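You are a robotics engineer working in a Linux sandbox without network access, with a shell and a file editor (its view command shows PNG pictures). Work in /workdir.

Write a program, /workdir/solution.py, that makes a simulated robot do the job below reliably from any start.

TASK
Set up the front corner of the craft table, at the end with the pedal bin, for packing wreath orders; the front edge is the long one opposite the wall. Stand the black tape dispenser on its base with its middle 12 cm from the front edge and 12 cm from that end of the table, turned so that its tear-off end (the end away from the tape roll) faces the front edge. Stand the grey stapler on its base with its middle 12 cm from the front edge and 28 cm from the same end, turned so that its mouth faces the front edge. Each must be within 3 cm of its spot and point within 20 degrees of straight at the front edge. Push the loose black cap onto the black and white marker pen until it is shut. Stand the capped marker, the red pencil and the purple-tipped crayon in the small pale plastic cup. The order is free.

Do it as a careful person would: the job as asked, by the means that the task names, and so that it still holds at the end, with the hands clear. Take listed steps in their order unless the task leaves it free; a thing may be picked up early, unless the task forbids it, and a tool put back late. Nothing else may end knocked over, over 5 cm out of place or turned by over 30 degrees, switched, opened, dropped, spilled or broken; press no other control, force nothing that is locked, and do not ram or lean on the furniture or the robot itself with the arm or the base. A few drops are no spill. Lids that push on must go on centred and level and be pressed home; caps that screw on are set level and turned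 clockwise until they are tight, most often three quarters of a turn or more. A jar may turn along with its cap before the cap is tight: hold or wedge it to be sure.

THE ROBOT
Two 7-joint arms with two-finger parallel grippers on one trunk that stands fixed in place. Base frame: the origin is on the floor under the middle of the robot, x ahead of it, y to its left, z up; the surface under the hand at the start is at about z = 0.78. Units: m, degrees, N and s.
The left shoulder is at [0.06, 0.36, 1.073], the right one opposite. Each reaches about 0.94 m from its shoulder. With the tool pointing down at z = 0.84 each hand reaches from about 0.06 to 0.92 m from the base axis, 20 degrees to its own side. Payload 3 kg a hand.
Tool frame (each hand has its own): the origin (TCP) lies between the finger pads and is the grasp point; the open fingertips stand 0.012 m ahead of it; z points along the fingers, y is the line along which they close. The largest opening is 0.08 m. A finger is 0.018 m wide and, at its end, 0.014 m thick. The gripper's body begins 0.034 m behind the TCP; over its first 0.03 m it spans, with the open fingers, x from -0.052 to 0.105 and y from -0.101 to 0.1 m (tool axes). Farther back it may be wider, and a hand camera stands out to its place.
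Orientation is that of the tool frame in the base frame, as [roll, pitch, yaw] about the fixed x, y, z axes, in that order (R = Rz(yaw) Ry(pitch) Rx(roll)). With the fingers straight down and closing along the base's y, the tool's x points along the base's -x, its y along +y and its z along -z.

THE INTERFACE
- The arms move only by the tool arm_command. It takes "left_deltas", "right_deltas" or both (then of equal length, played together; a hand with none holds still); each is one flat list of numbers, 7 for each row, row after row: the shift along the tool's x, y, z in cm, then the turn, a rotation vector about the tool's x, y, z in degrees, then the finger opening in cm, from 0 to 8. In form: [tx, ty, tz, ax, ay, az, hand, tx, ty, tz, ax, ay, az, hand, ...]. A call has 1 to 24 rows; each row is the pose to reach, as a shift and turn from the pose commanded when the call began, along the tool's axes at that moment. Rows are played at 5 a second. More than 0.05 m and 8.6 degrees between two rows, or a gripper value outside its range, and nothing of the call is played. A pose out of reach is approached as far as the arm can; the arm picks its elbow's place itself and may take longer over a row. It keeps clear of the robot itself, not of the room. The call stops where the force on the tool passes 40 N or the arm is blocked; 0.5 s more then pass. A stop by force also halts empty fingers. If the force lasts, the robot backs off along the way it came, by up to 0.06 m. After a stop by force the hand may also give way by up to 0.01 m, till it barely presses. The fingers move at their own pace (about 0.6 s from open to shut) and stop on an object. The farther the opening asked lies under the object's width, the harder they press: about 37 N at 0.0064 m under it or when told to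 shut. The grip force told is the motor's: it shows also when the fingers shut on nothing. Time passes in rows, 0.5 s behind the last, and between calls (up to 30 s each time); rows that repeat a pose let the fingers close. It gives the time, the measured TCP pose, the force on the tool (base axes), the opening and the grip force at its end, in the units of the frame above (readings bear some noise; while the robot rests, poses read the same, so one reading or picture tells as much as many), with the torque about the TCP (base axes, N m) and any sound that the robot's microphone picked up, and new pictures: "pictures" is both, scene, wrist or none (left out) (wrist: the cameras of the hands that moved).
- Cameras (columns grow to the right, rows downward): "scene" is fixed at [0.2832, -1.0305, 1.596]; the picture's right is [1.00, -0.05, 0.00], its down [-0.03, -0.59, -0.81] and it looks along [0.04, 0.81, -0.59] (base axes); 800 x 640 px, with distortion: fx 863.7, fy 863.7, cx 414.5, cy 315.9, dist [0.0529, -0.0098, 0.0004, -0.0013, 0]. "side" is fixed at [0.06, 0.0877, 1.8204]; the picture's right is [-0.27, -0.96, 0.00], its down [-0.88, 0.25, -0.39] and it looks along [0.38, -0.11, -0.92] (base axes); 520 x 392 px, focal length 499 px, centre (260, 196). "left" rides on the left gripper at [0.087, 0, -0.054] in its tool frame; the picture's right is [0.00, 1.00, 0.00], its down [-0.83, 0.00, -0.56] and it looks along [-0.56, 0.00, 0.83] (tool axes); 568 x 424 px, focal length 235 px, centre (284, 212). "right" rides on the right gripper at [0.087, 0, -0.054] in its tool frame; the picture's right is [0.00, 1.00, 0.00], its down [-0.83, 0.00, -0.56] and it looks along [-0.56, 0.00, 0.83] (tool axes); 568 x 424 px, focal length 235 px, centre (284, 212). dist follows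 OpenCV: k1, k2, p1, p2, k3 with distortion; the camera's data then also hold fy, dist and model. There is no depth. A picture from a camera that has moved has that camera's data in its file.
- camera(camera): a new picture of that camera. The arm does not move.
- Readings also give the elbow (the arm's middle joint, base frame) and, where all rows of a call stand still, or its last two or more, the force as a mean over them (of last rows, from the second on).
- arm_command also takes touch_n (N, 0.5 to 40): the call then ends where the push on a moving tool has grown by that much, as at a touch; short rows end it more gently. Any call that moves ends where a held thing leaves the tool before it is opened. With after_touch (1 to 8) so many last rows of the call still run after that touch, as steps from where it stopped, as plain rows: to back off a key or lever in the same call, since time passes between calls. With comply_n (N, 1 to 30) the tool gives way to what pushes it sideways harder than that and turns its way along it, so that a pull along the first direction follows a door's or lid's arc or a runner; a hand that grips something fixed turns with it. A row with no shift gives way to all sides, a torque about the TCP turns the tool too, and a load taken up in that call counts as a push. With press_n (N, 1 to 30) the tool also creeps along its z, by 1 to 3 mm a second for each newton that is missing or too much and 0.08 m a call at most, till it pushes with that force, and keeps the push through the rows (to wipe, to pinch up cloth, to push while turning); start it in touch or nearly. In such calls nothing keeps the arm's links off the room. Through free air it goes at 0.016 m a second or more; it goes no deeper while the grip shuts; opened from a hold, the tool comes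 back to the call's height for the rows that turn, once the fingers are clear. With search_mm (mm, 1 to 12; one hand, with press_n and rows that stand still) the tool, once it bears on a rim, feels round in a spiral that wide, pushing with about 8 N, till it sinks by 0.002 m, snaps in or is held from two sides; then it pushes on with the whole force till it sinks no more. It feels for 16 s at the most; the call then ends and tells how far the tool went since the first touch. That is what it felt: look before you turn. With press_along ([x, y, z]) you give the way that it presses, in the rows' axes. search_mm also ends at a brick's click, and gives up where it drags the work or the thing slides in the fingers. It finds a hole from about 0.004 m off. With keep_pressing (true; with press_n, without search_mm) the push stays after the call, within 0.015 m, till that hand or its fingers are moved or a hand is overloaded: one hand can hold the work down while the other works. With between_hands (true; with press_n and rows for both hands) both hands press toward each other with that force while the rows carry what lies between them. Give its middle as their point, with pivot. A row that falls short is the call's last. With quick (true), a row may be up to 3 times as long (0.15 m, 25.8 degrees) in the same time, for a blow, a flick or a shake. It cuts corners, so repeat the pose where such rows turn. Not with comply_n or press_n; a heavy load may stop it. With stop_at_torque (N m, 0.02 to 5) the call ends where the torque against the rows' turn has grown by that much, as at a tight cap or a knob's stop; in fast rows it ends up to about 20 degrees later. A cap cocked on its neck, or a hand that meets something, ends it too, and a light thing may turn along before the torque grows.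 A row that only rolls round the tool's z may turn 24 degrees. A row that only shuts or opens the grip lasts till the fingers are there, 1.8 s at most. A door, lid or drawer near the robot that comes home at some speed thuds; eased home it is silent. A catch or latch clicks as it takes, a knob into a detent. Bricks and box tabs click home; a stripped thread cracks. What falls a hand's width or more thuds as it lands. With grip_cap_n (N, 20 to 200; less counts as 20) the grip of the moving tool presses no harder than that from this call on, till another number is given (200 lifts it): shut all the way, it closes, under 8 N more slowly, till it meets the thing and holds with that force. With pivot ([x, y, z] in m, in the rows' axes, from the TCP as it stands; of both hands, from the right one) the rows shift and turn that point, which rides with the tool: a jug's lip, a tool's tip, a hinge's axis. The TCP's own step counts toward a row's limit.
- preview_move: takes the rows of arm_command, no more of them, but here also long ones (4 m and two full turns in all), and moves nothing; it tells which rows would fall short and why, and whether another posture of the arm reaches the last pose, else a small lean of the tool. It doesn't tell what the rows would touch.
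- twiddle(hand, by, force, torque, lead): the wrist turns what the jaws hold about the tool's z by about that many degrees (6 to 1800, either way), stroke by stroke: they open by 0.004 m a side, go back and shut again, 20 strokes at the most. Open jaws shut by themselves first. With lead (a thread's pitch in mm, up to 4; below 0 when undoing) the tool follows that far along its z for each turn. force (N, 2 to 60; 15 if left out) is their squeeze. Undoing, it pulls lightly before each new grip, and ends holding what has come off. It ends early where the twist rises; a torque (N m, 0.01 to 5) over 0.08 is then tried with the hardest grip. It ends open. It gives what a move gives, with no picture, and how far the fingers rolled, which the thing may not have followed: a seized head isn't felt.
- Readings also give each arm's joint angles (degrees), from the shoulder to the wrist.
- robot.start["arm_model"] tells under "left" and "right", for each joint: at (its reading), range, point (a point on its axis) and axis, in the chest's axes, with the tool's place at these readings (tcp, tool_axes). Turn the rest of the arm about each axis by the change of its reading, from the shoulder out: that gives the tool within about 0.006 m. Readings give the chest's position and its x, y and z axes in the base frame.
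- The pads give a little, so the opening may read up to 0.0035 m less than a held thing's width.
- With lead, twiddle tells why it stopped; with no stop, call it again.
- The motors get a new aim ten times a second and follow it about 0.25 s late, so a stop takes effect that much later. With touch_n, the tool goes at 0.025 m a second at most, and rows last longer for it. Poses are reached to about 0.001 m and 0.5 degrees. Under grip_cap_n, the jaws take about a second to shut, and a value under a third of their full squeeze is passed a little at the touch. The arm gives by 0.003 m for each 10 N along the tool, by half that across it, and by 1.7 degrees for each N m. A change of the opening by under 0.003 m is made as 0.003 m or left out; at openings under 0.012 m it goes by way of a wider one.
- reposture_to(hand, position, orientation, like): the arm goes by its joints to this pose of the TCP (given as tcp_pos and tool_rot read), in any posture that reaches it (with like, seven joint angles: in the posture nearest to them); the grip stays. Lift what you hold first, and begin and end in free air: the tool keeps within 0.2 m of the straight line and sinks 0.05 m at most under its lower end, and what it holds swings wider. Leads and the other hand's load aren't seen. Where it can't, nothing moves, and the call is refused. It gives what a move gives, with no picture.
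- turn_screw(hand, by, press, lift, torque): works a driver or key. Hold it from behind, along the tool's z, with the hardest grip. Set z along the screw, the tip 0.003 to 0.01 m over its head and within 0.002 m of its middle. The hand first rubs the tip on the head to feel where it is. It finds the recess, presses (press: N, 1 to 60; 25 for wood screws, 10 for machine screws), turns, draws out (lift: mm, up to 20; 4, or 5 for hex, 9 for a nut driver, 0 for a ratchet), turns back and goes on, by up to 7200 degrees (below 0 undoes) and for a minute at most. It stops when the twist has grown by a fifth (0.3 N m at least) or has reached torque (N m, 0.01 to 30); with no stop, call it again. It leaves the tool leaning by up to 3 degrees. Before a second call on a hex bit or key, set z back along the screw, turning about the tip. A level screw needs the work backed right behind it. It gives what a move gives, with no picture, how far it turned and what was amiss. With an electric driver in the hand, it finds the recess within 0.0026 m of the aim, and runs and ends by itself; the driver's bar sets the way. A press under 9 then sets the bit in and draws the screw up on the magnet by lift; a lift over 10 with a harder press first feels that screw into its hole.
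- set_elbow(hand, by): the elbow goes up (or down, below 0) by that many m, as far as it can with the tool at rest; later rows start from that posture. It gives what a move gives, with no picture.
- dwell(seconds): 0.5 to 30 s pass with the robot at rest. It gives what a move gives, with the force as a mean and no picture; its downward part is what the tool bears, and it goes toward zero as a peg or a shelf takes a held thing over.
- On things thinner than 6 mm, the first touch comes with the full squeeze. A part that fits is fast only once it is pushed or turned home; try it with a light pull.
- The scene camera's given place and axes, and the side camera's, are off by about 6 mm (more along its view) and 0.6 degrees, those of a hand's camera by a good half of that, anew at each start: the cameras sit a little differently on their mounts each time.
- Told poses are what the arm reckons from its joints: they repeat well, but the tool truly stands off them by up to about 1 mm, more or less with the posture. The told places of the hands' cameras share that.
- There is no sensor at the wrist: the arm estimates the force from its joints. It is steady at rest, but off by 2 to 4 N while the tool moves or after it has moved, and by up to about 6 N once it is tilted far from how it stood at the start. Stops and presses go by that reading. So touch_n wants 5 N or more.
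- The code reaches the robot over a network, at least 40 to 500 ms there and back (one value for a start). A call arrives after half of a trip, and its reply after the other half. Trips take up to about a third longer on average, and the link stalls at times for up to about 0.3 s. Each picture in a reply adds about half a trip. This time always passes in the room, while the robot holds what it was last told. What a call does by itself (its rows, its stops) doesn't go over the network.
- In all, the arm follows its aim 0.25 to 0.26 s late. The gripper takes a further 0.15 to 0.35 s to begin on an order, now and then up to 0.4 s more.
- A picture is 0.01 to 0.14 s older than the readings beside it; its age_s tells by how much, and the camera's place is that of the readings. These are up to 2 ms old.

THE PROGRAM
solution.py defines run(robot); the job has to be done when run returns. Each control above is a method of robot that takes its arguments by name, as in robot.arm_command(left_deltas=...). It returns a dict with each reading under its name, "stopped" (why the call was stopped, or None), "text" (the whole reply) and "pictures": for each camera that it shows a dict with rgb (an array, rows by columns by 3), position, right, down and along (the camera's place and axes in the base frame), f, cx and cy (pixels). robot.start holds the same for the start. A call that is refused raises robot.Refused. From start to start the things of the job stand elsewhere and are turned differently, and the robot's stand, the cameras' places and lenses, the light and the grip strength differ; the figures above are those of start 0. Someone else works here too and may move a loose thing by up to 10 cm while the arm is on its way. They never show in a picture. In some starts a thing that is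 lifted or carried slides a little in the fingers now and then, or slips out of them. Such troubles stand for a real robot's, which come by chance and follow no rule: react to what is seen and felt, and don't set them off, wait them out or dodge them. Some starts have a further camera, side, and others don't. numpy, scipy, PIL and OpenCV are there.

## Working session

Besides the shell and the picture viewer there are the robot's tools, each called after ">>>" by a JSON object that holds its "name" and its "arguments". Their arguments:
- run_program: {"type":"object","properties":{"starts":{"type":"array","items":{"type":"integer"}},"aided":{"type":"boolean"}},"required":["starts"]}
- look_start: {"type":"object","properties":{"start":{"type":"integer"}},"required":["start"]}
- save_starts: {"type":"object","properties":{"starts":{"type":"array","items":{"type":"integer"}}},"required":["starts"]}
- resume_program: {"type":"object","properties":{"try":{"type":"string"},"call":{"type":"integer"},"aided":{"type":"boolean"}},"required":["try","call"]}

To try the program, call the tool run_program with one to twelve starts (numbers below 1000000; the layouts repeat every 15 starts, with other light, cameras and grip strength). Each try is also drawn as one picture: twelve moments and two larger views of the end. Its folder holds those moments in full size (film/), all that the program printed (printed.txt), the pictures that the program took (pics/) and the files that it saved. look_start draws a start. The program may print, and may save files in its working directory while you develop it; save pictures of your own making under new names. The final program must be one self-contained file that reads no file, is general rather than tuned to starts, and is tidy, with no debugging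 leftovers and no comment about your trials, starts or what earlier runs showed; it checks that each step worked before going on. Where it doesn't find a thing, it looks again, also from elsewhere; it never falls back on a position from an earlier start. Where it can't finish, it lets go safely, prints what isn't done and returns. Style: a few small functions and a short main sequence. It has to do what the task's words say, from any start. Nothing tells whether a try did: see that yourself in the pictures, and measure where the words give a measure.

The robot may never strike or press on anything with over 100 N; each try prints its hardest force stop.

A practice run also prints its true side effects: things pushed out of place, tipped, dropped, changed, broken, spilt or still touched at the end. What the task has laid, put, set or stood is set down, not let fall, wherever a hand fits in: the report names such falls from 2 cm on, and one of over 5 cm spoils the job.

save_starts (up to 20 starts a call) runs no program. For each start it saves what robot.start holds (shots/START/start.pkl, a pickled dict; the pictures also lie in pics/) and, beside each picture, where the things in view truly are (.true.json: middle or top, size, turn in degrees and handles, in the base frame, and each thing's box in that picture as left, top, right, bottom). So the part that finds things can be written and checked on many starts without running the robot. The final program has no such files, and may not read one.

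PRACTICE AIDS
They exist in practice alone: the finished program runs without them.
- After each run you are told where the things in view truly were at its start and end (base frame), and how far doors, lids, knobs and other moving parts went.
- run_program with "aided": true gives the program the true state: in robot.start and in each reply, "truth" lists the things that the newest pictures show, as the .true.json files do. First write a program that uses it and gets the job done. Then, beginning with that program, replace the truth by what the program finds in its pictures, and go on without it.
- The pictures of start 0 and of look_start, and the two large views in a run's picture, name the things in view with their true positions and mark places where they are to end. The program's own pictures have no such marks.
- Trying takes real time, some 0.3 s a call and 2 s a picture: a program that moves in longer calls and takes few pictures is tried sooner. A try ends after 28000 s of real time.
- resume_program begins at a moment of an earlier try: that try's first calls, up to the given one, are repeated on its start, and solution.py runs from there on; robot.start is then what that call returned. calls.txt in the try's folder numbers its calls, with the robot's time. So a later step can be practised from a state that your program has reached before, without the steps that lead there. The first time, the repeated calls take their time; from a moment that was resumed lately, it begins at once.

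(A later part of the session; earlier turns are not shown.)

View /workdir/v/a.png

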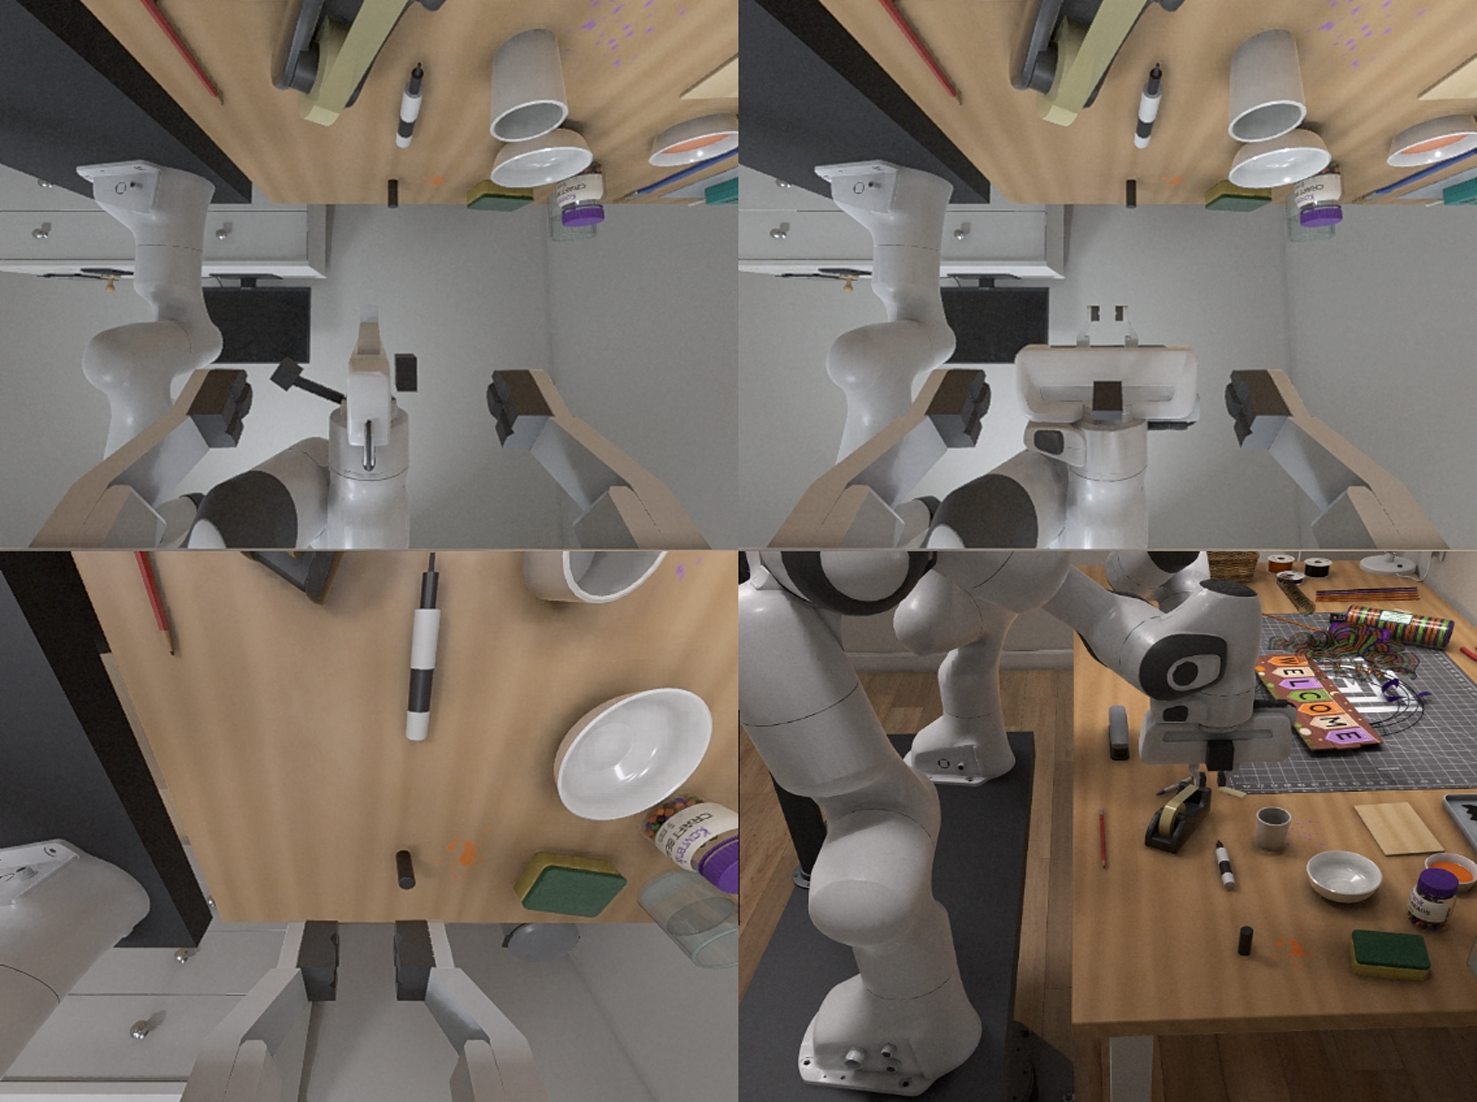

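```bash
cd /workdir
cat > kin.py <<'E'
import numpy as np, pickle
from scipy.spatial.transform import Rotation as Rot
def tool_axes(poses):
    poses=np.asarray(poses,float)
    yaw,pitch=np.radians(poses[...,3]),np.radians(poses[...,4])
    c,s,cp,sp=np.cos(yaw),np.sin(yaw),np.cos(pitch),np.sin(pitch)
    return np.stack([np.stack([cp*c,cp*s,sp],-1),np.stack([s,-c,0*c],-1),np.stack([sp*c,sp*s,-cp],-1)],-1)
class Kin:
    def __init__(s,start,hand):
        m=start['arm_model'][hand]
        s.at=np.array(m['at']); s.lo,s.hi=np.array(m['range']).T
        ch=np.array(start['chest position'])
        s.point=np.array(m['point'])+ch; s.axis=np.array(m['axis']); s.tcp=np.array(m['tcp'])+ch; s.R=np.array(m['tool_axes']).T
        s.side=-s.axis[0,2]
    def fk(s,q):
        R=np.tile(np.eye(3),(len(q),1,1)); t=np.zeros((len(q),3)); A=[];P=[]
        for i in range(7):
            A.append(R@s.axis[i]); P.append(R@s.point[i]+t)
            R=R@Rot.from_rotvec(np.radians(q[:,i]-s.at[i])[:,None]*s.axis[i]).as_matrix()
            t=P[-1]-R@s.point[i]
        p=R@s.tcp+t; A=np.stack(A,1); P=np.stack(P,1)
        J=np.concatenate([np.cross(A,p[:,None]-P),0.3*A],2).transpose(0,2,1)
        return p,R@s.R,J,P
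    def ik(s,poses):
        poses=np.array(poses,float)
        d=poses[:,:2]-s.point[0,:2]; az=np.degrees(np.arctan2(d[:,1],d[:,0]))
        q=np.tile([0,10,0,130,0,40,0.],(len(poses),1)); q[:,0]=-s.side*az
        q[:,6]=(s.side*(poses[:,3]-180-az)+45+180)%360-180-45
        mid=(s.lo+s.hi)/2; half=(s.hi-s.lo)/2
        for k in range(60):
            ps=poses.copy(); ps[:,4]*=min(1,k/20)
            p,R,J,P=s.fk(q)
            e=np.hstack([ps[:,:3]-p,0.3*Rot.from_matrix(tool_axes(ps)@R.transpose(0,2,1)).as_rotvec()])
            pull=-0.3*((q-mid)/half)**7; pull[:,2]-=0.002*q[:,2]
            r=e-(J@pull[...,None])[...,0]
            dq=pull+(J.transpose(0,2,1)@np.linalg.solve(J@J.transpose(0,2,1)+1e-4*np.eye(6),r[...,None]))[...,0]
            dq=np.degrees(dq); dq*=np.minimum(1,12/np.abs(dq).max(1))[:,None]
            q=np.clip(q+dq,s.lo,s.hi)
        m=np.minimum(q-s.lo,s.hi-q); m[:,3]=np.minimum(q[:,3]-35,3*(s.hi[3]-q[:,3]))
        return q,np.where(np.linalg.norm(e,axis=1)<0.003,m.min(1),-99),P
if __name__=='__main__':
    import time
    st=pickle.load(open('shots/0/start.pkl','rb'))
    K={h:Kin(st,h) for h in ('left','right')}
    np.set_printoptions(linewidth=200,precision=0,suppress=True)
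    print(K['right'].ik([[0.35,-0.25,0.85,180,0],[.45,-.12,1.0,90,0]])[:2],K['left'].ik([[.45,.14,1.02,90,-50]])[:2])
    az=np.arange(-120,121,20); print('pointing az',az)
    for cup in [(0.453,-0.076),(0.578,0),(0.55,0.216),(0.747,-0.042),(0.551,-0.204),(0.714,0.135)]:
        for h in K:
            for pitch,z in ((-50,.87),(65,.87),(-70,.93),(90,.93),(-20,.91)):
                ps=[[*cup,z,a+(180 if pitch<0 else 0),pitch] for a in az]
                print(cup,h[0],pitch,K[h].ik(ps)[1].astype(int))
E
time python3 kin.py
```

```text
(array([[ 21., -10.,   0., 172.,   0.,  17.,  21.],
       [  4., -11.,  27., 141.,   7.,  49., 116.]]), array([5., 3.])) (array([[  18.,  -15.,   -2.,  150.,   67.,   52., -121.]]), array([72.]))
pointing az [-120 -100  -80  -60  -40  -20    0   20   40   60   80  100  120]
(0.453, -0.076) l -50 [ 72  72  13 -99 -99   6  31  33  22  12   3  15  26]
(0.453, -0.076) l 65 [ 68  63 -99 -99 -99 -99  59  69  62  54  36  12 -99]
(0.453, -0.076) l -70 [ 67  63  37 -99 -99 -99 -99 -99  16   9   2  -1 -99]
(0.453, -0.076) l 90 [ 65  56 -99 -99 -99  26  51  67  58  46  18 -99 -99]
(0.453, -0.076) l -20 [72 62 53 46 45 51 43 26 15 12 10 13 24]
(0.453, -0.076) r -50 [ 22  14  15  25 -99 -99 -99 -99 -99  29  58  64  63]
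(0.453, -0.076) r 65 [ 52  58  64  71  78  67  40 -99 -99 -99   5  77  75]
(0.453, -0.076) r -70 [ 22  14  12   3 -99 -99 -99 -99 -99  25  54  59  60]
(0.453, -0.076) r 90 [ 33  48  57  66  74  64  39  10 -99 -99 -99  73  70]
(0.453, -0.076) r -20 [ 14   2 -99 -99  11  27  47  41  38  44  54  63  72]
(0.578, 0) l -50 [ 63  68  67   9 -99   0  20  38  26  16   7 -99   0]
(0.578, 0) l 65 [ 57  65  56 -99 -99 -99  12  68  62  53  34  -6 -99]
(0.578, 0) l -70 [ 62  70  57  28 -99 -99 -99 -99  20  11   4 -99 -99]
(0.578, 0) l 90 [ 53  63  47 -99 -99 -99  35  59  59  48  20 -99 -99]
(0.578, 0) l -20 [73 71 62 53 48 50 57 40 26 16 12  4 17]
(0.578, 0) r -50 [  0 -99   7  16  26  38  20   0 -99   9  67  68  63]
(0.578, 0) r 65 [-99  -6  34  53  62  68  12 -99 -99 -99  56  65  57]
(0.578, 0) r -70 [-99 -99   4  11  20 -99 -99 -99 -99  28  57  70  62]
(0.578, 0) r 90 [-99 -99  20  48  59  59  35 -99 -99 -99  47  63  53]
(0.578, 0) r -20 [17  4 12 16 26 40 57 50 48 53 62 71 73]
(0.55, 0.216) l -50 [ 62  65  66  59  29 -99 -99 -99 -99  31  24  14  14]
(0.55, 0.216) l 65 [ 65  72  76   6 -99 -99 -99  41  68  75  68  61  54]
(0.55, 0.216) l -70 [ 62  62  61  53  24 -99 -99 -99 -99 -99  17  11  13]
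(0.55, 0.216) l 90 [ 59  68  71 -99 -99 -99  10  39  63  71  63  53  39]
(0.55, 0.216) l -20 [81 73 64 54 45 39 43 48 28 13  1 16  4]
(0.55, 0.216) r -50 [-99 -99 -99 -99  10  16  28  27  13  13  34  54  44]
(0.55, 0.216) r 65 [-99 -99 -99 -99  15  43  53  17 -99 -99  10  53  42]
(0.55, 0.216) r -70 [-99 -99 -99 -99   4   6  20  16 -99 -99  18  58  44]
(0.55, 0.216) r 90 [-99 -99 -99 -99   5  42  53 -99 -99 -99   0  53  41]
(0.55, 0.216) r -20 [-99 -99 -99   9  23  36  50  55  57  57  55  50  42]
(0.747, -0.042) l -50 [-99  30  44  45  18  19  34  23  16 -99 -99 -99 -99]
(0.747, -0.042) l 65 [-99  28  45  13 -99   1  20  45  27 -99 -99 -99 -99]
(0.747, -0.042) l -70 [-99  31  48  21 -99 -99  20  20   5 -99 -99 -99 -99]
(0.747, -0.042) l 90 [-99  27  47 -99 -99 -99 -99  47  26 -99 -99 -99 -99]
(0.747, -0.042) l -20 [  8  25  35  41  45  45  41  35  25   7 -99 -99 -99]
(0.747, -0.042) r -50 [-99 -99 -99  11  19  34  23  12  16  53  53  39  13]
(0.747, -0.042) r 65 [-99 -99 -99  24  47  53  10 -99 -99   9  51  37  -6]
(0.747, -0.042) r -70 [-99 -99 -99   4  10  18   7 -99 -99  53  56  39  -4]
(0.747, -0.042) r 90 [-99 -99 -99  18  46  50   0 -99 -99 -99  51  34 -99]
(0.747, -0.042) r -20 [-99 -99  13  26  40  51  55  57  57  53  48  40  29]
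(0.551, -0.204) l -50 [ 46  55  34  12  12  26  30  17  10 -99 -99 -99 -99]
(0.551, -0.204) l 65 [ 44  54  10 -99 -99  15  54  46  21 -99 -99 -99 -99]
(0.551, -0.204) l -70 [ 46  59  18 -99 -99  14  19   7   4 -99 -99 -99 -99]
(0.551, -0.204) l 90 [ 43  54   0 -99 -99   2  54  45  13 -99 -99 -99 -99]
(0.551, -0.204) l -20 [ 45  52  57  60  60  57  53  36  23  10 -99 -99 -99]
(0.551, -0.204) r -50 [ 14  13  23  32 -99 -99 -99 -99 -99  58  67  66  63]
(0.551, -0.204) r 65 [ 52  60  67  74  69  43 -99 -99 -99   3  75  72  65]
(0.551, -0.204) r -70 [ 13  10  17 -99 -99 -99 -99 -99  22  51  61  62  62]
(0.551, -0.204) r 90 [ 37  52  62  70  65  40  12 -99 -99 -99  70  68  59]
(0.551, -0.204) r -20 [ 5 17  2 13 28 47 43 40 45 54 64 73 81]
(0.714, 0.135) l -50 [ 37  55  61  61  12   3  10  30  31  18  10 -99 -99]
(0.714, 0.135) l 65 [ 28  50  59   3 -99 -99 -99  58  59  51  31 -99 -99]
(0.714, 0.135) l -70 [ 28  52  64  54 -99 -99 -99 -99  22  12   4 -99 -99]
(0.714, 0.135) l 90 [ 17  47  57 -99 -99 -99 -99  41  58  48  22 -99 -99]
(0.714, 0.135) l -20 [51 59 65 64 57 53 56 60 41 27 17  8  6]
(0.714, 0.135) r -50 [-99 -99 -99 -99   2  21  32  26  20  33  39  26 -99]
(0.714, 0.135) r 65 [-99 -99 -99 -99  -7  32  42  10   0  12 -99  26 -99]
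(0.714, 0.135) r -70 [-99 -99 -99 -99   0   5  18   6 -99  16  44  29 -99]
(0.714, 0.135) r 90 [-99 -99 -99 -99 -99  33  45 -99 -99 -99 -99  26 -99]
(0.714, 0.135) r -20 [-99 -99 -99 -99  -5  19  29  34  36  33  27  15 -99]
real	0m1.616s
user	0m1.674s
sys	0m0.057s
```

```bash
cd /workdir; cat > lib1.py <<'E'
import numpy as np, cv2, pickle, time
from scipy.spatial.transform import Rotation as Rot
def tool_axes(poses):
    poses=np.asarray(poses,float)
    yaw,pitch=np.radians(poses[...,3]),np.radians(poses[...,4])
    c,s,cp,sp=np.cos(yaw),np.sin(yaw),np.cos(pitch),np.sin(pitch)
    return np.stack([np.stack([cp*c,cp*s,sp],-1),np.stack([s,-c,0*c],-1),np.stack([sp*c,sp*s,-cp],-1)],-1)
class Bot:
    def __init__(s, robot):
        s.r=robot; s.st=robot.start; s.open={h:min(0.08,robot.start[h+'_grip_width']) for h in('left','right')}; s.n=0
        for h in s.open:
            if robot.start[h+'_finger_force']>5: s.open[h]=0
    def frame(s,h):
        return np.array(s.st[h+'_tcp_pos']), Rot.from_euler('xyz',s.st[h+'_tool_rot'],degrees=True).as_matrix()
    def unwrap(s,h,q):
        q=np.array(q,float); sd=1 if h=='left' else -1
        mid=np.degrees(np.arctan2(q[1]-0.36*sd,q[0]-0.06))+180-45*sd
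        q[3]=mid+(q[3]-mid+180)%360-180
        return q
    def pose(s,h):
        p,R=s.frame(h)
        return s.unwrap(h,[*p,np.degrees(np.arctan2(R[0,1],-R[1,1])),np.degrees(np.arctan2(R[2,0],-R[2,2]))])
    def rows(s,h,poses,w):
        p0,R0=s.frame(h); out=[]
        for q in poses:
            out+= list(100*R0.T@(q[:3]-p0))+list(Rot.from_matrix(R0.T@tool_axes(q)).as_rotvec(degrees=True))+[100*w]
        return [float(v) for v in out]
    def move(s,h,*way,w=None,step=0.04,**kw):
        if w is not None: s.open[h]=w
        a=s.pose(h); ps=[]
        for b in way:
            b=s.unwrap(h,b)
            n=int(max(1,np.ceil(np.linalg.norm((b-a)[:3])/step),np.ceil(np.linalg.norm((b-a)[3:])/7.5)))
            ps+=list(np.linspace(a,b,n+1)[1:]); a=b
        for i in range(0,len(ps),24):
            s.st=s.r.arm_command(**{h+'_deltas':s.rows(h,ps[i:i+24],s.open[h])},**kw)
            if s.st['stopped']: print('STOP',h,s.st['stopped'][:150]); break
        e=s.pose(h)-a
        if np.linalg.norm(e[:3])>0.003 or abs(e[3:]).max()>1.5: print('off',h,np.round(e,4),np.round(a,3))
        return s.st
    def grip(s,h,w,**kw):
        s.open[h]=w
        s.st=s.r.arm_command(**{h+'_deltas':[0,0,0,0,0,0,100*w]},**kw)
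        print('grip',h,s.st[h+'_grip_width'],s.st[h+'_finger_force']); return s.st
    def snap(s,cam,tag):
        r=s.r.camera(camera=cam); s.n+=1
        d={k:v for k,v in s.st.items() if k not in('pictures','arm_model')}; d.update(pic=r['pictures'][cam],cam=cam,truth=r.get('truth'))
        pickle.dump(d,open(f'{s.n:02d}_{tag}.pkl','wb'))
        return {t['name']:t for t in r.get('truth',[])}
    def say(s,T,*names):
        for n in names:
            t=T.get(n,{}); print('   ',n,[t.get(k) for k in('centre','yaw','tilt','foot_top_z','now')])
def view(target,yaw,down,dist):
    "pose whose camera looks at target, `down` degrees off vertical toward azimuth yaw"
    q=np.array([0,0,0,yaw,down+34.2]); R=tool_axes(q)
    q[:3]=np.array(target)-R@(np.array([0.087,0,-0.054])+dist*np.array([-0.563,0,0.826]))
    return q
E
cat lib1.py > solution.py; cat >> solution.py <<'E'
def run(robot):
    b=Bot(robot); Z=0.78
    T={t['name']:t for t in robot.start['truth']}
    c=lambda n:np.array(T[n]['centre'])
    b.move('right',[0.4,-0.45,1.1,180,0])
    # modelling pictures
    for n,yaw in(('tape dispenser',150),('stapler',180),('crayon',180),('pencil',180),('glue stick cup',180),('marker pen',180)):
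        q=view(c(n),yaw,0,0.2); b.move('left',q); b.snap('left','top_'+n.split()[0])
    b.move('left',[*view(c('tape dispenser'),150,-75,0.2)[:2],1.05,150,-40])
    b.move('left',view(c('tape dispenser')+[0,0,0.04],150,-70,0.2)); b.snap('left','side_disp')
    b.move('left',[0.45,0.3,1.05,150,-30])
    b.move('left',view(c('stapler')+[0,0,0.05],180,-70,0.22)+[0,0,0.0,0,0]) if False else None
    b.move('left',[0.45,0.365,1.0,0,-10]); b.move('left',view(c('stapler')+[0,0,0.03],0,-62,0.2)); b.snap('left','side_stap')
    b.move('left',[0.45,0.365,1.05,0,-10]); b.move('left',[0.4,0.45,1.1,180,0])
    # dispenser
    d=c('tape dispenser'); u=np.array([np.cos(np.radians(-120)),np.sin(np.radians(-120)),0]); g=d+0.012*u
    b.move('right',[*g[:2],0.95,60,0]); b.snap('right','pre_disp')
    b.move('right',[*g[:2],Z+0.046,60,0],touch_n=8); b.grip('right',0)
    b.move('right',[*g[:2],Z+0.09,60,0]); print(b.st['right_force'],b.st['right_wrist_torque']); b.say(b.snap('right','held_disp'),'tape dispenser')
    b.move('right',[0.382,-0.10,Z+0.09,150,0],[0.382,-0.26,Z+0.09,180,0],step=0.025)
    b.move('right',[0.382,-0.26,Z+0.04,180,0],touch_n=8); print(b.pose('right'))
    b.grip('right',0.08); b.move('right',[0.382,-0.26,0.95,180,0]); b.say(b.snap('right','put_disp'),'tape dispenser')
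    b.move('right',[0.4,-0.45,1.05,180,0])
    # stapler
    g=c('stapler')
    b.move('left',[*g[:2],0.95,90,0]); b.snap('left','pre_stap')
    b.move('left',[*g[:2],Z+0.036,90,0],touch_n=8); b.grip('left',0)
    b.move('left',[*g[:2],Z+0.07,90,0]); print(b.st['left_force'],b.st['left_wrist_torque']); b.say(b.snap('left','held_stap'),'stapler','stapler arm')
    b.move('left',[0.34,0.1,Z+0.07,135,0],[0.37,-0.10,Z+0.07,180,0],step=0.025)
    b.move('left',[0.37,-0.10,Z+0.036,180,0],touch_n=8); print(b.pose('left'))
    b.grip('left',0.08); b.move('left',[0.37,-0.10,0.95,180,0]); b.say(b.snap('left','put_stap'),'stapler','stapler arm')
E
```

```text
(no output)
```

>>> {"name": "run_program", "arguments": {"starts": [0], "aided": true}}

```text
start 0: the program ran to its end; ended at 106 s after 48 calls; force stops 0; side effects: none; picture: runs/003_start0/film.png
truly, at the start (base frame, m): marker pen middle [0.491, -0.06, 0.789], turned 0.0 degrees; glue stick cup middle [0.578, 0.0, 0.81], turned 92.0 degrees; pencil middle [0.3, 0.03, 0.784], turned -90.0 degrees; crayon middle [0.438, 0.185, 0.784], turned -142.0 degrees; tape dispenser middle [0.43, 0.05, 0.816], turned -120.0 degrees; craft table right corner top [0.38, -0.16, 0.78], turned -90.0 degrees; stapler middle [0.342, 0.365, 0.796], turned -90.0 degrees; marker pen cap middle [0.49, -0.26, 0.802], turned -90.0 degrees; stapler arm middle [0.342, 0.364, 0.821], turned to -0.0 degrees (shut 0.0, open 9.0); bead jar lid middle [0.765, -0.205, 0.859], turned -90.0 degrees; sponge middle [0.68, -0.29, 0.796]; small bowl middle [0.66, -0.13, 0.801], turned -90.0 degrees; bead jar middle [0.765, -0.205, 0.821], turned -90.0 degrees
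truly, at the end (base frame, m): marker pen middle [0.491, -0.06, 0.789], turned 0.0 degrees; glue stick cup middle [0.578, 0.0, 0.81], turned 92.0 degrees; pencil middle [0.3, 0.03, 0.784], turned -90.0 degrees; crayon middle [0.438, 0.185, 0.784], turned -142.0 degrees; tape dispenser middle [0.372, -0.26, 0.816], turned 0.0 degrees; craft table right corner top [0.38, -0.16, 0.78], turned -90.0 degrees; stapler middle [0.372, -0.099, 0.796], turned 0.0 degrees; stapler arm middle [0.373, -0.099, 0.821], turned to -0.0 degrees (shut 0.0, open 9.0); marker pen cap middle [0.49, -0.26, 0.802], turned -90.0 degrees; small bowl middle [0.66, -0.13, 0.801], turned -90.0 degrees; sponge middle [0.68, -0.29, 0.796]; bead jar lid middle [0.765, -0.205, 0.859], turned -90.0 degrees; bead jar middle [0.765, -0.205, 0.821], turned -90.0 degrees
truly, parts that move: stapler arm turns from 0 (shut) to 9 (open) degrees: -0 at the start, -0 to -0 on the way, -0 at the end
grip right 0.0579 36.8
[1.2, 0.4, -6.2] [-0.01, 0.09, -0.09]
    tape dispenser [[0.43, 0.049, 0.859], -120.0, 1, [0.822, 0.896], None]
STOP right stopped in row 2 (right hand): the force on the tool changed by as much as was asked; the commanded pose now lies on the row's line, as far along as t
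off right [ 2.5e-03 -4.0e-04  6.8e-03  5.2e-03 -5.0e-01] [  0.382  -0.26    0.82  180.      0.   ]
[  0.3845      -0.2604       0.8268     180.00523611  -0.50002742]
grip right 0.0799 0.1
    tape dispenser [[0.372, -0.26, 0.816], 0.0, 0, [0.78, 0.852], None]
grip left 0.0352 36.8
[-1.5, 1.0, -1.3] [-0.03, -0.11, -0.14]
    stapler [[0.341, 0.364, 0.828], -90.0, 0, [0.812, 0.844], None]
    stapler arm [[0.341, 0.363, 0.853], None, None, None, -0.0]
STOP left stopped in row 1 (left hand): the force on the tool changed by as much as was asked; the commanded pose now lies on the row's line, as far along as th
[ 3.70600000e-01 -9.96000000e-02  8.18900000e-01  1.80200175e+02
  1.00000152e-01]
grip left 0.0801 0.1
    stapler [[0.372, -0.099, 0.796], 0.0, 0, [0.78, 0.812], None]
    stapler arm [[0.373, -0.099, 0.821], None, None, None, -0.0]
```

```bash
cd /workdir; ls runs/003_start0/*.pkl; cat > mont.py <<'E'
import sys,pickle,cv2,numpy as np,os
def load(f):
    if f.endswith('.pkl'): return pickle.load(open(f,'rb'))['pic']['rgb'][:,:,::-1].copy()
    return cv2.imread(f)
def mont(ims,n,out,sc=1.0,labels=None):
    o=[]
    for i,im in enumerate(ims):
        im=cv2.resize(im,(int(568*sc),int(424*sc)),interpolation=cv2.INTER_AREA if sc<1 else cv2.INTER_CUBIC)
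        if labels: cv2.putText(im,labels[i],(4,14),0,0.45,(0,255,255),1)
        o.append(im)
    while len(o)%n: o.append(o[0]*0)
    cv2.imwrite(out,np.vstack([np.hstack(o[i:i+n]) for i in range(0,len(o),n)]))
if __name__=='__main__':
    fs=sys.argv[3:]
    mont([(255*(load(f)/255.)**0.8).astype(np.uint8) for f in fs],int(sys.argv[1]),'v/a.png',float(sys.argv[2]),[os.path.basename(f) for f in fs])
E
python3 mont.py 3 0.95 runs/003_start0/0*.pkl runs/003_start0/1[0-2]*.pkl
```

```text
runs/003_start0/01_top_tape.pkl
runs/003_start0/02_top_stapler.pkl
runs/003_start0/03_top_crayon.pkl
runs/003_start0/04_top_pencil.pkl
runs/003_start0/05_top_glue.pkl
runs/003_start0/06_top_marker.pkl
runs/003_start0/07_side_disp.pkl
runs/003_start0/08_side_stap.pkl
runs/003_start0/09_pre_disp.pkl
runs/003_start0/10_held_disp.pkl
runs/003_start0/11_put_disp.pkl
runs/003_start0/12_pre_stap.pkl
runs/003_start0/13_held_stap.pkl
runs/003_start0/14_put_stap.pkl
```

View /workdir/v/a.png

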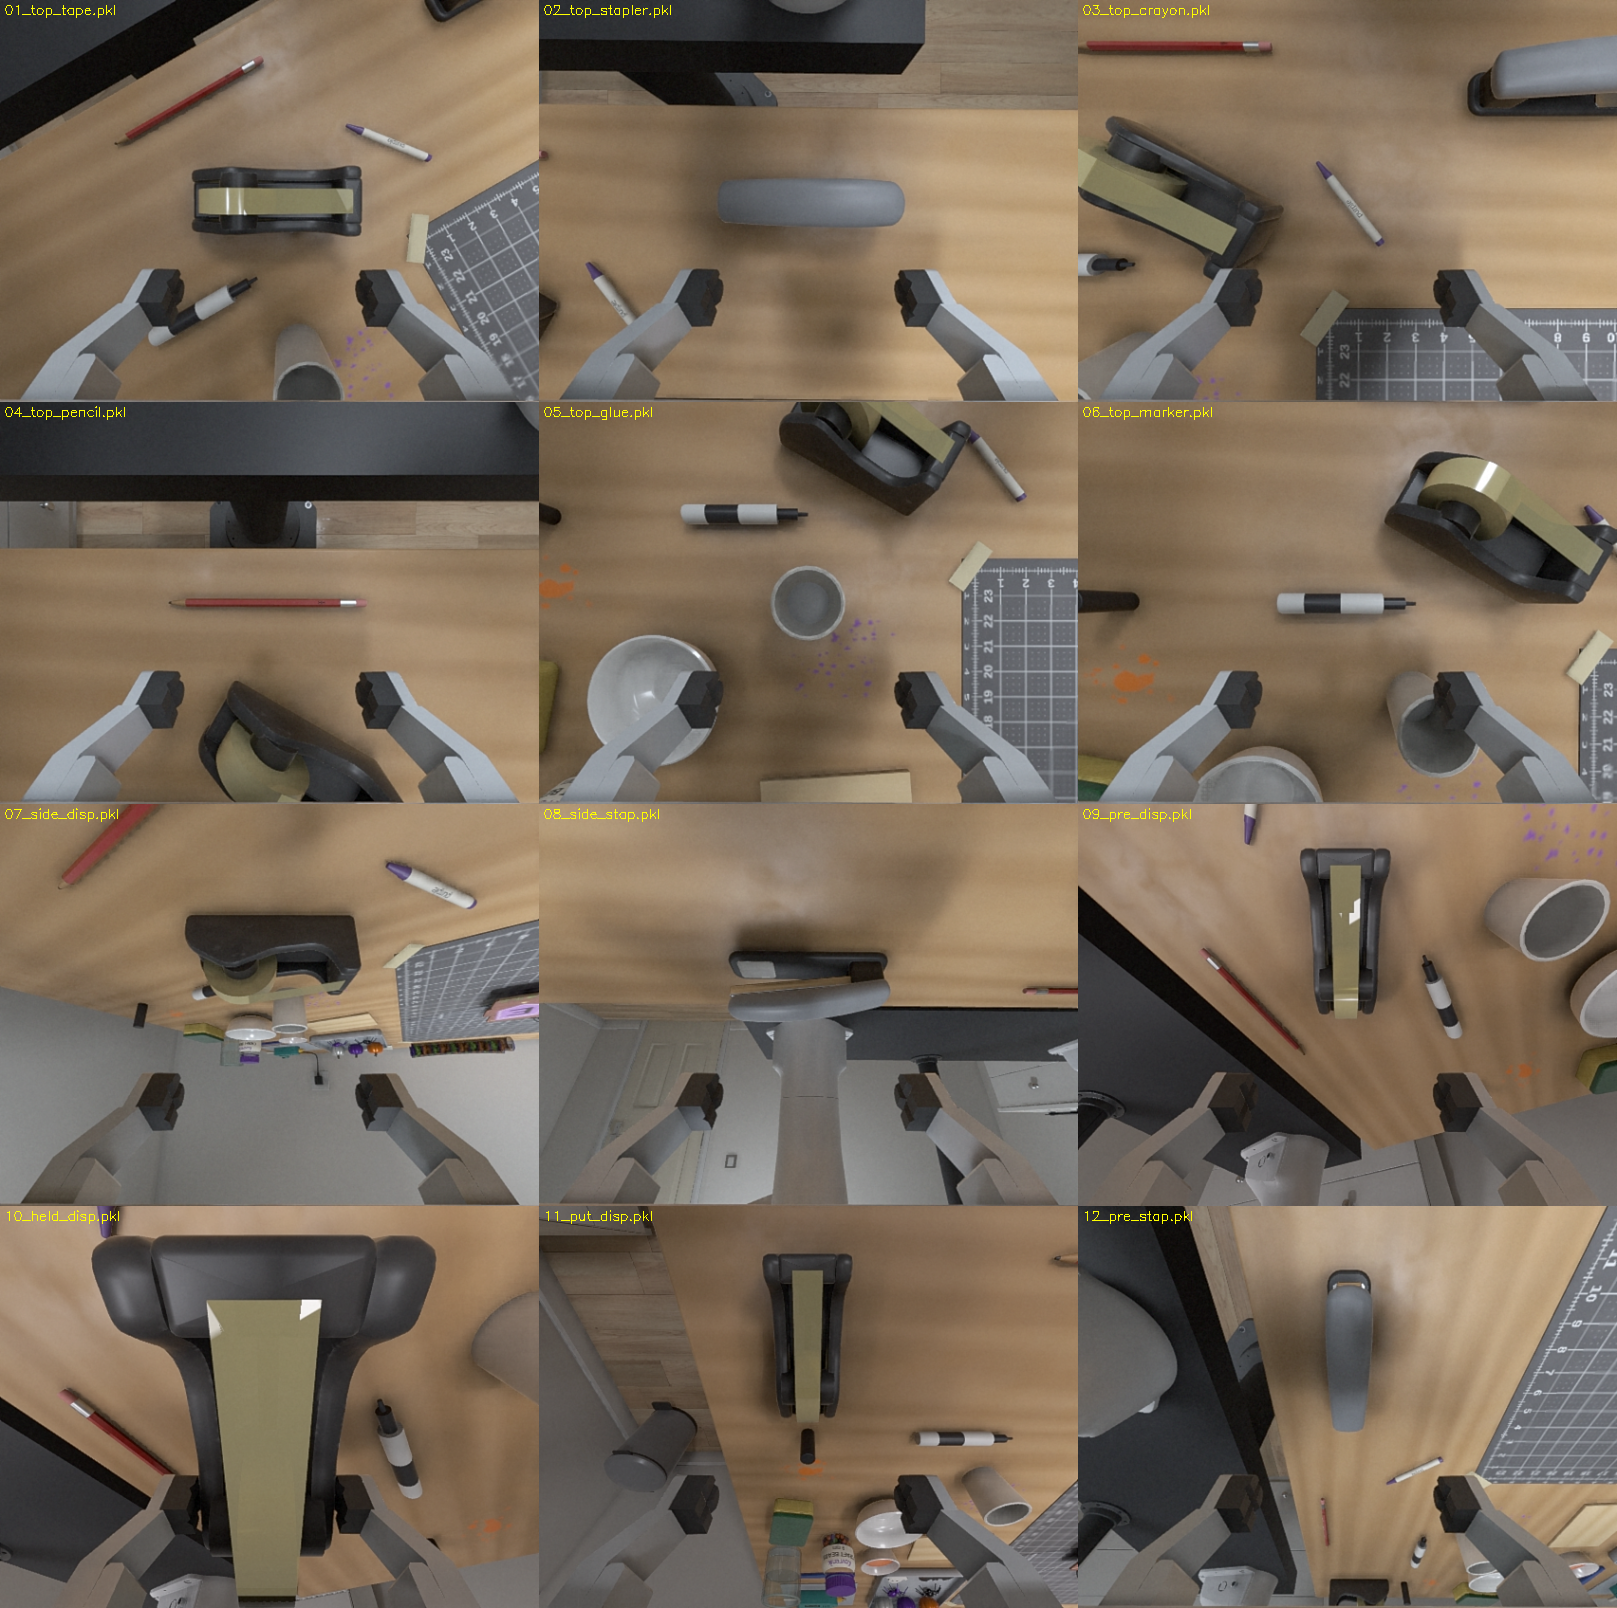

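```bash
cd /workdir
cat > rect.py <<'E'
import pickle,cv2,numpy as np
def proj(p,P):
    d=P-p['position']; z=d@p['along']
    return np.stack([p['cx']+p['f']*(d@p['right'])/z,p['cy']+p['f']*(d@p['down'])/z],-1)
def rect(f,o,u,v,ur,vr,k=4.5):
    p=pickle.load(open(f,'rb'))['pic']
    a=np.arange(ur[0],ur[1],1/k); b=np.arange(vr[1],vr[0],-1/k)
    P=np.array(o)+(a[None,:,None]*np.array(u)+b[:,None,None]*np.array(v))/1000
    m=proj(p,P).astype(np.float32)-0.5
    im=cv2.remap(p['rgb'][:,:,::-1].copy(),m[...,0],m[...,1],cv2.INTER_CUBIC)
    im=(255*(im/255.)**0.7).astype(np.uint8); g=im.copy()
    for x in range(ur[0],ur[1],10):
        cv2.line(g,(int((x-ur[0])*k),0),(int((x-ur[0])*k),999),(255,255,0),1); cv2.putText(im,str(x),(int((x-ur[0])*k)+1,10),0,0.35,(0,0,0),1)
    for y in range(vr[0],vr[1],10):
        cv2.line(g,(0,int((vr[1]-y)*k)),(1999,int((vr[1]-y)*k)),(255,255,0),1); cv2.putText(im,str(y),(1,int((vr[1]-y)*k)-1),0,0.35,(0,0,0),1)
    return cv2.addWeighted(im,0.75,g,0.25,0)
if __name__=='__main__':
    D='runs/003_start0/'; U=lambda a:np.array([np.cos(np.radians(a)),np.sin(np.radians(a)),0]); Zv=[0,0,1]
    R=(-90,90)
    L=[rect(D+'07_side_disp.pkl',np.array([.43,.05,.78])+0.029*U(150),U(60),Zv,R,(-10,90)),
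       rect(D+'01_top_tape.pkl',[.43,.05,.78+.05],U(60),U(150),R,(-40,40)),
       rect(D+'06_top_marker.pkl',[.491,-.06,.789],U(90),U(180),R,(-20,20)),
       rect(D+'04_top_pencil.pkl',[.30,.03,.784],U(-90),U(0),R,(-20,20)),
       rect(D+'03_top_crayon.pkl',[.438,.185,.784],U(-142),U(-52),R,(-20,20))]
    M=[rect(D+'08_side_stap.pkl',[.342+.017,.365,.78],U(90),Zv,R,(-10,90)),
       rect(D+'02_top_stapler.pkl',[.342,.365,.78+.04],U(90),U(180),R,(-40,40)),
       rect(D+'05_top_glue.pkl',[.578,0,.84],U(90),U(180),R,(-60,60))]
    cv2.imwrite('v/a.png',np.hstack([np.vstack(L),np.vstack(M)]))
E
python3 rect.py
```

```text
(no output)
```

View /workdir/v/a.png

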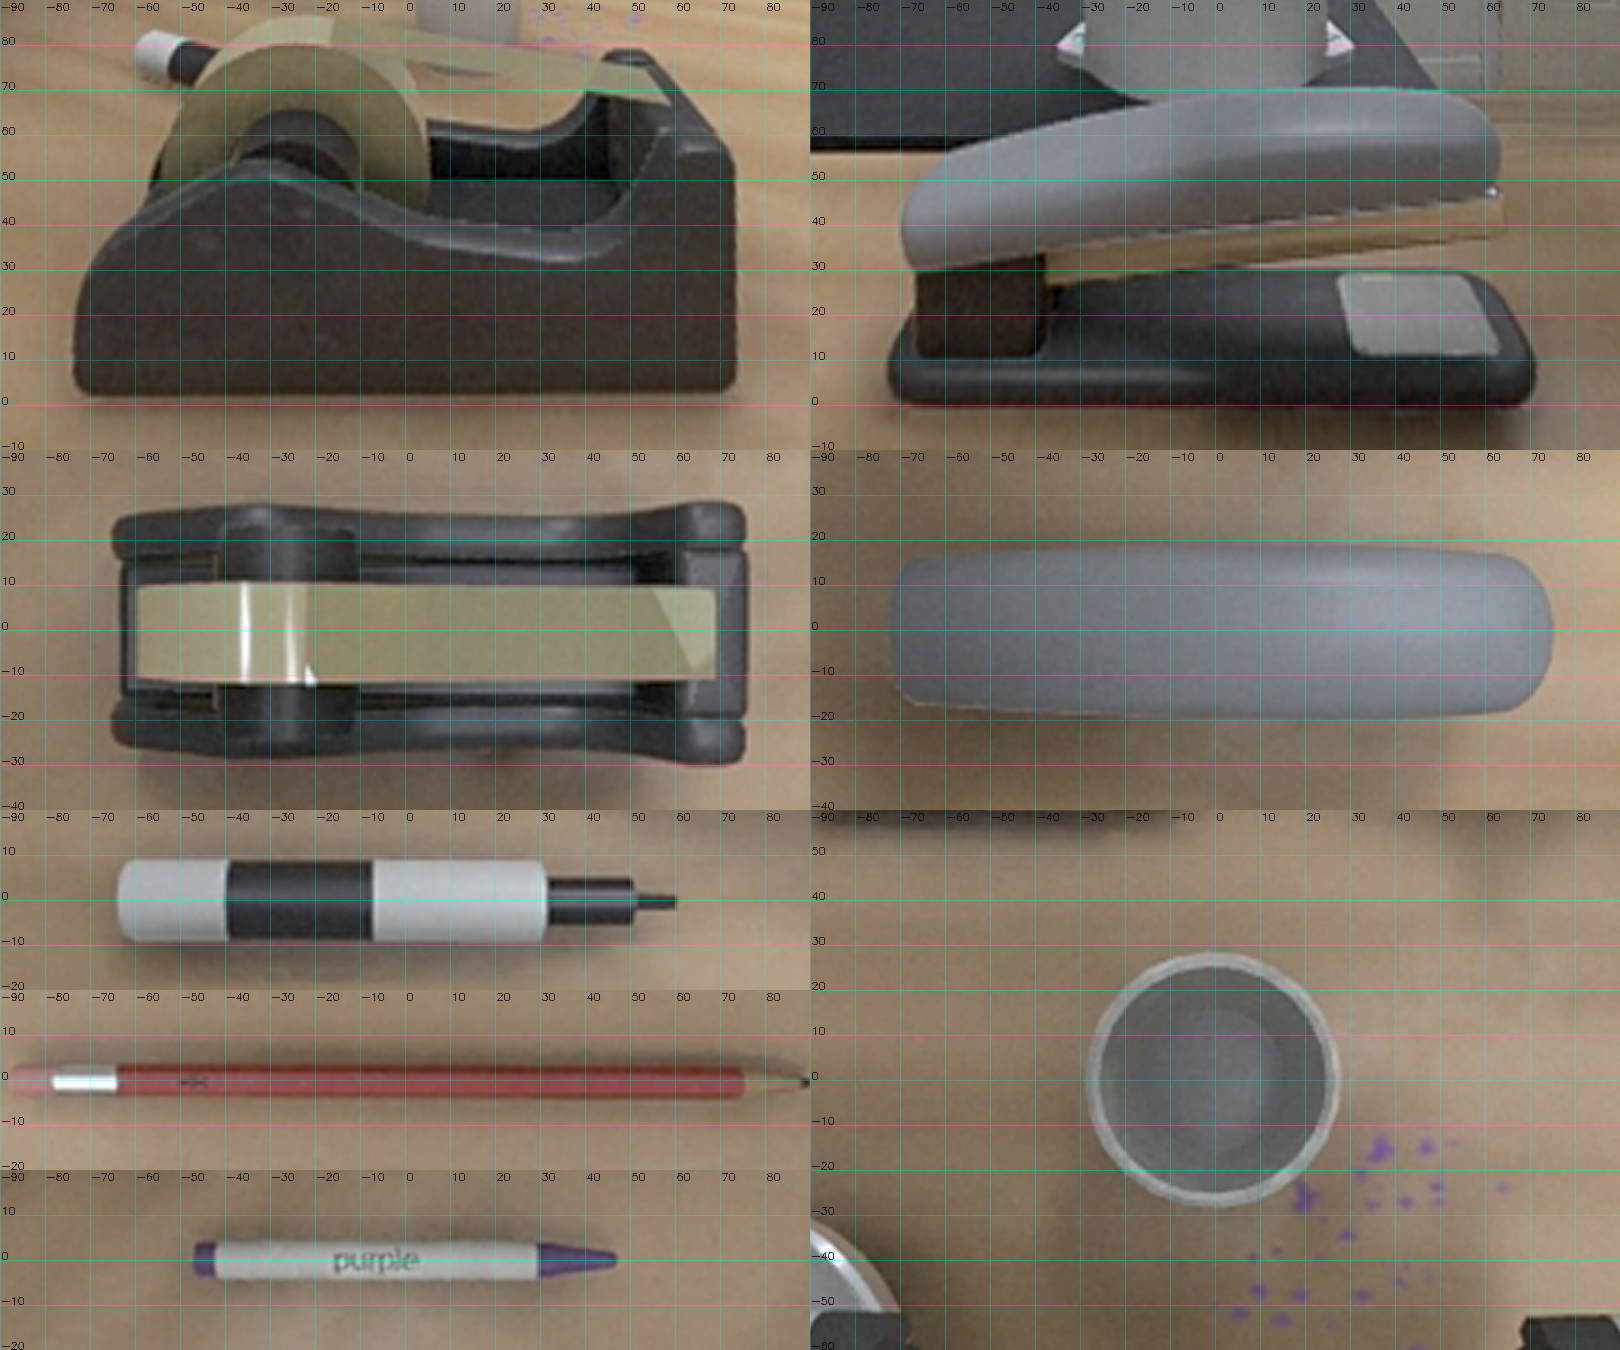

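```bash
cd /workdir
cat lib1.py > solution.py; cat >> solution.py <<'E'
def run(robot):
    b=Bot(robot); Z=0.78
    b.move('left',[0.491,-0.07,0.9,90,0],w=0.04); b.snap('left','pre_marker')
    b.move('left',[0.491,-0.07,Z+0.015,90,0],touch_n=8); b.grip('left',0); b.snap('left','grip_marker')
    A=np.array([0.45,0.0,0.95,-90,45])
    b.move('left',[0.491,-0.07,0.95,90,0],[0.45,0.1,0.97,0,20],A+[0,0.05,0,0,0]); b.say(b.snap('left','held_marker'),'marker pen')
    print(b.st['left_joint angles'])
    b.move('right',[0.49,-0.26,0.95,0,0],w=0.04); b.move('right',[0.49,-0.26,0.88,0,0]); b.snap('right','pre_cap')
    b.move('right',[0.49,-0.26,Z+0.038,0,0],touch_n=8); b.grip('right',0); b.snap('right','grip_cap')
    b.move('right',[0.49,-0.26,0.95,0,0]); b.say(b.snap('right','held_cap'),'marker pen cap')
    b.move('left',A); b.move('left',A)
    p,R=b.frame('left'); ax=R[:,0]; nib=p+R@[0.071,0,0.006]
    B=np.array([*(nib+ax*(0.038+0.005)),270,-45])
    b.move('right',B+[*(0.05*ax),0,0]); b.move('right',B,step=0.015); print(b.st['right_joint angles'])
    b.snap('left','A'); b.say(b.snap('right','B'),'marker pen','marker pen cap'); b.snap('scene','S')
    b.move('right',B-[*(0.04*ax),0,0],touch_n=6,step=0.004); print('depth',(b.pose('right')-B)[:3]@ax+0.005,b.st['right_force'],b.st['left_force'])
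    b.snap('left','A')
    b.st=robot.arm_command(right_deltas=[0,0,0,0,0,0,0]*10,press_n=26,search_mm=5); print('depth',(b.pose('right')-B)[:3]@ax+0.005); print(b.st['text'])
    b.snap('left','A'); b.say(b.snap('right','B'),'marker pen','marker pen cap')
E
```

```text
(no output)
```

>>> {"name": "resume_program", "arguments": {"try": "runs/003_start0", "call": 48, "aided": true}}

```text
start 0: the program ran to its end; ended at 164 s after 29 calls; force stops 0; side effects: marker is still touched; marker/cap is still touched; picture: runs/004_start0/film.png
truly, at the start (base frame, m): marker pen middle [0.491, -0.06, 0.789], turned 0.0 degrees; glue stick cup middle [0.578, 0.0, 0.81], turned 92.0 degrees; pencil middle [0.3, 0.03, 0.784], turned -90.0 degrees; crayon middle [0.438, 0.185, 0.784], turned -142.0 degrees; tape dispenser middle [0.43, 0.05, 0.816], turned -120.0 degrees; craft table right corner top [0.38, -0.16, 0.78], turned -90.0 degrees; stapler middle [0.342, 0.365, 0.796], turned -90.0 degrees; marker pen cap middle [0.49, -0.26, 0.802], turned -90.0 degrees; stapler arm middle [0.342, 0.364, 0.821], turned to -0.0 degrees (shut 0.0, open 9.0); bead jar lid middle [0.765, -0.205, 0.859], turned -90.0 degrees; sponge middle [0.68, -0.29, 0.796]; small bowl middle [0.66, -0.13, 0.801], turned -90.0 degrees; bead jar middle [0.765, -0.205, 0.821], turned -90.0 degrees
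truly, at the end (base frame, m): marker pen middle [0.451, 0.0, 0.944], turned -175.0 degrees; glue stick cup middle [0.578, 0.0, 0.81], turned 92.0 degrees; pencil middle [0.3, 0.03, 0.784], turned -90.0 degrees; crayon middle [0.438, 0.185, 0.784], turned -142.0 degrees; tape dispenser middle [0.372, -0.26, 0.816], turned 0.0 degrees; craft table right corner top [0.38, -0.16, 0.78], turned -90.0 degrees; stapler middle [0.372, -0.099, 0.796], turned 0.0 degrees; marker pen cap middle [0.451, -0.038, 0.981], turned -180.0 degrees; stapler arm middle [0.373, -0.099, 0.821], turned to -0.0 degrees (shut 0.0, open 9.0); small bowl middle [0.66, -0.13, 0.801], turned -90.0 degrees; bead jar lid middle [0.765, -0.205, 0.859], turned -90.0 degrees; plywood plaque middle [0.8, 0.03, 0.783], turned -86.0 degrees; sponge middle [0.68, -0.29, 0.796]; bead jar middle [0.765, -0.205, 0.821], turned -90.0 degrees; paint dish middle [0.835, -0.11, 0.793], turned -90.0 degrees
truly, parts that move: stapler arm turns from 0 (shut) to 9 (open) degrees: -0 at the start, -0 to -0 on the way, -0 at the end
grip left 0.0169 37.3
    marker pen [[0.45, 0.04, 0.953], -175.0, 45, [0.903, 1.002], None]
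[63.6, -1.0, -31.5, 144.2, 78.4, 37.3, 55.8]
grip right 0.0176 37.0
    marker pen cap [[0.49, -0.259, 0.935], -90.0, 0, [0.912, 0.957], None]
[103.3, -59.6, -82.4, 150.3, -38.2, 26.9, -40.3]
    marker pen [[0.45, -0.01, 0.952], -175.0, 45, [0.903, 1.002], None]
    marker pen cap [[0.449, -0.074, 1.016], 180.0, 45, [0.993, 1.038], None]
STOP right stopped in row 11 (right hand): the force on the tool changed by as much as was asked; the commanded pose now lies on the row's line, as far along as 
depth -0.033207216305559395 [2.7, 0.8, 0.5] [-0.4, 1.7, -0.1]
depth -0.04494713215886616
clock: 162.5
left_tcp_pos: [0.4504, 0.0103, 0.9416]
left_tool_rot: [179.6, -44.5, -89.3]
left_force: [0.3, 0.8, -1.9]
left_mean force: [-0.1, 9.12, -8.02]
left_wrist_torque: [0.05, 0.1, -0.1]
left_grip_width: 0.0169
left_finger_force: 37.3
left_joint angles: [64.9, 4.1, -28.2, 139.9, 82.9, 36.1, 56.9]
left_elbow: [0.136, 0.2899, 1.3831]
right_tcp_pos: [0.4513, -0.0485, 0.9916]
right_tool_rot: [179.2, 45.4, -90.1]
right_force: [-0.7, -0.1, 1.4]
right_mean force: [0.38, -8.08, 7.85]
right_wrist_torque: [0.01, -0.06, 0.04]
right_grip_width: 0.0176
right_finger_force: 37.1
right_joint angles: [113.9, -55.8, -90.6, 148.0, -38.9, 19.6, -39.6]
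right_elbow: [0.2408, -0.5659, 1.2499]
right joints allow a turn about the tool's z of: [230.0, -190.0]
the right tool went since the first touch: [0.0017, 0.0071, -0.0068]
chest position: [-0.0001, -0.0, 1.0731]
chest axes: [[1.0, 0.0, 0.0001], [0.0, 1.0, 0.0002], [-0.0001, -0.0002, 1.0]]
heard: snap
stopped in row 10 (right hand): it sank and bears again, or is held from two sides; the commanded pose is now the measured one
    marker pen [[0.451, 0.0, 0.944], -175.0, 46, [0.895, 0.993], None]
    marker pen cap [[0.451, -0.038, 0.981], -180.0, 46, [0.959, 1.003], None]
```

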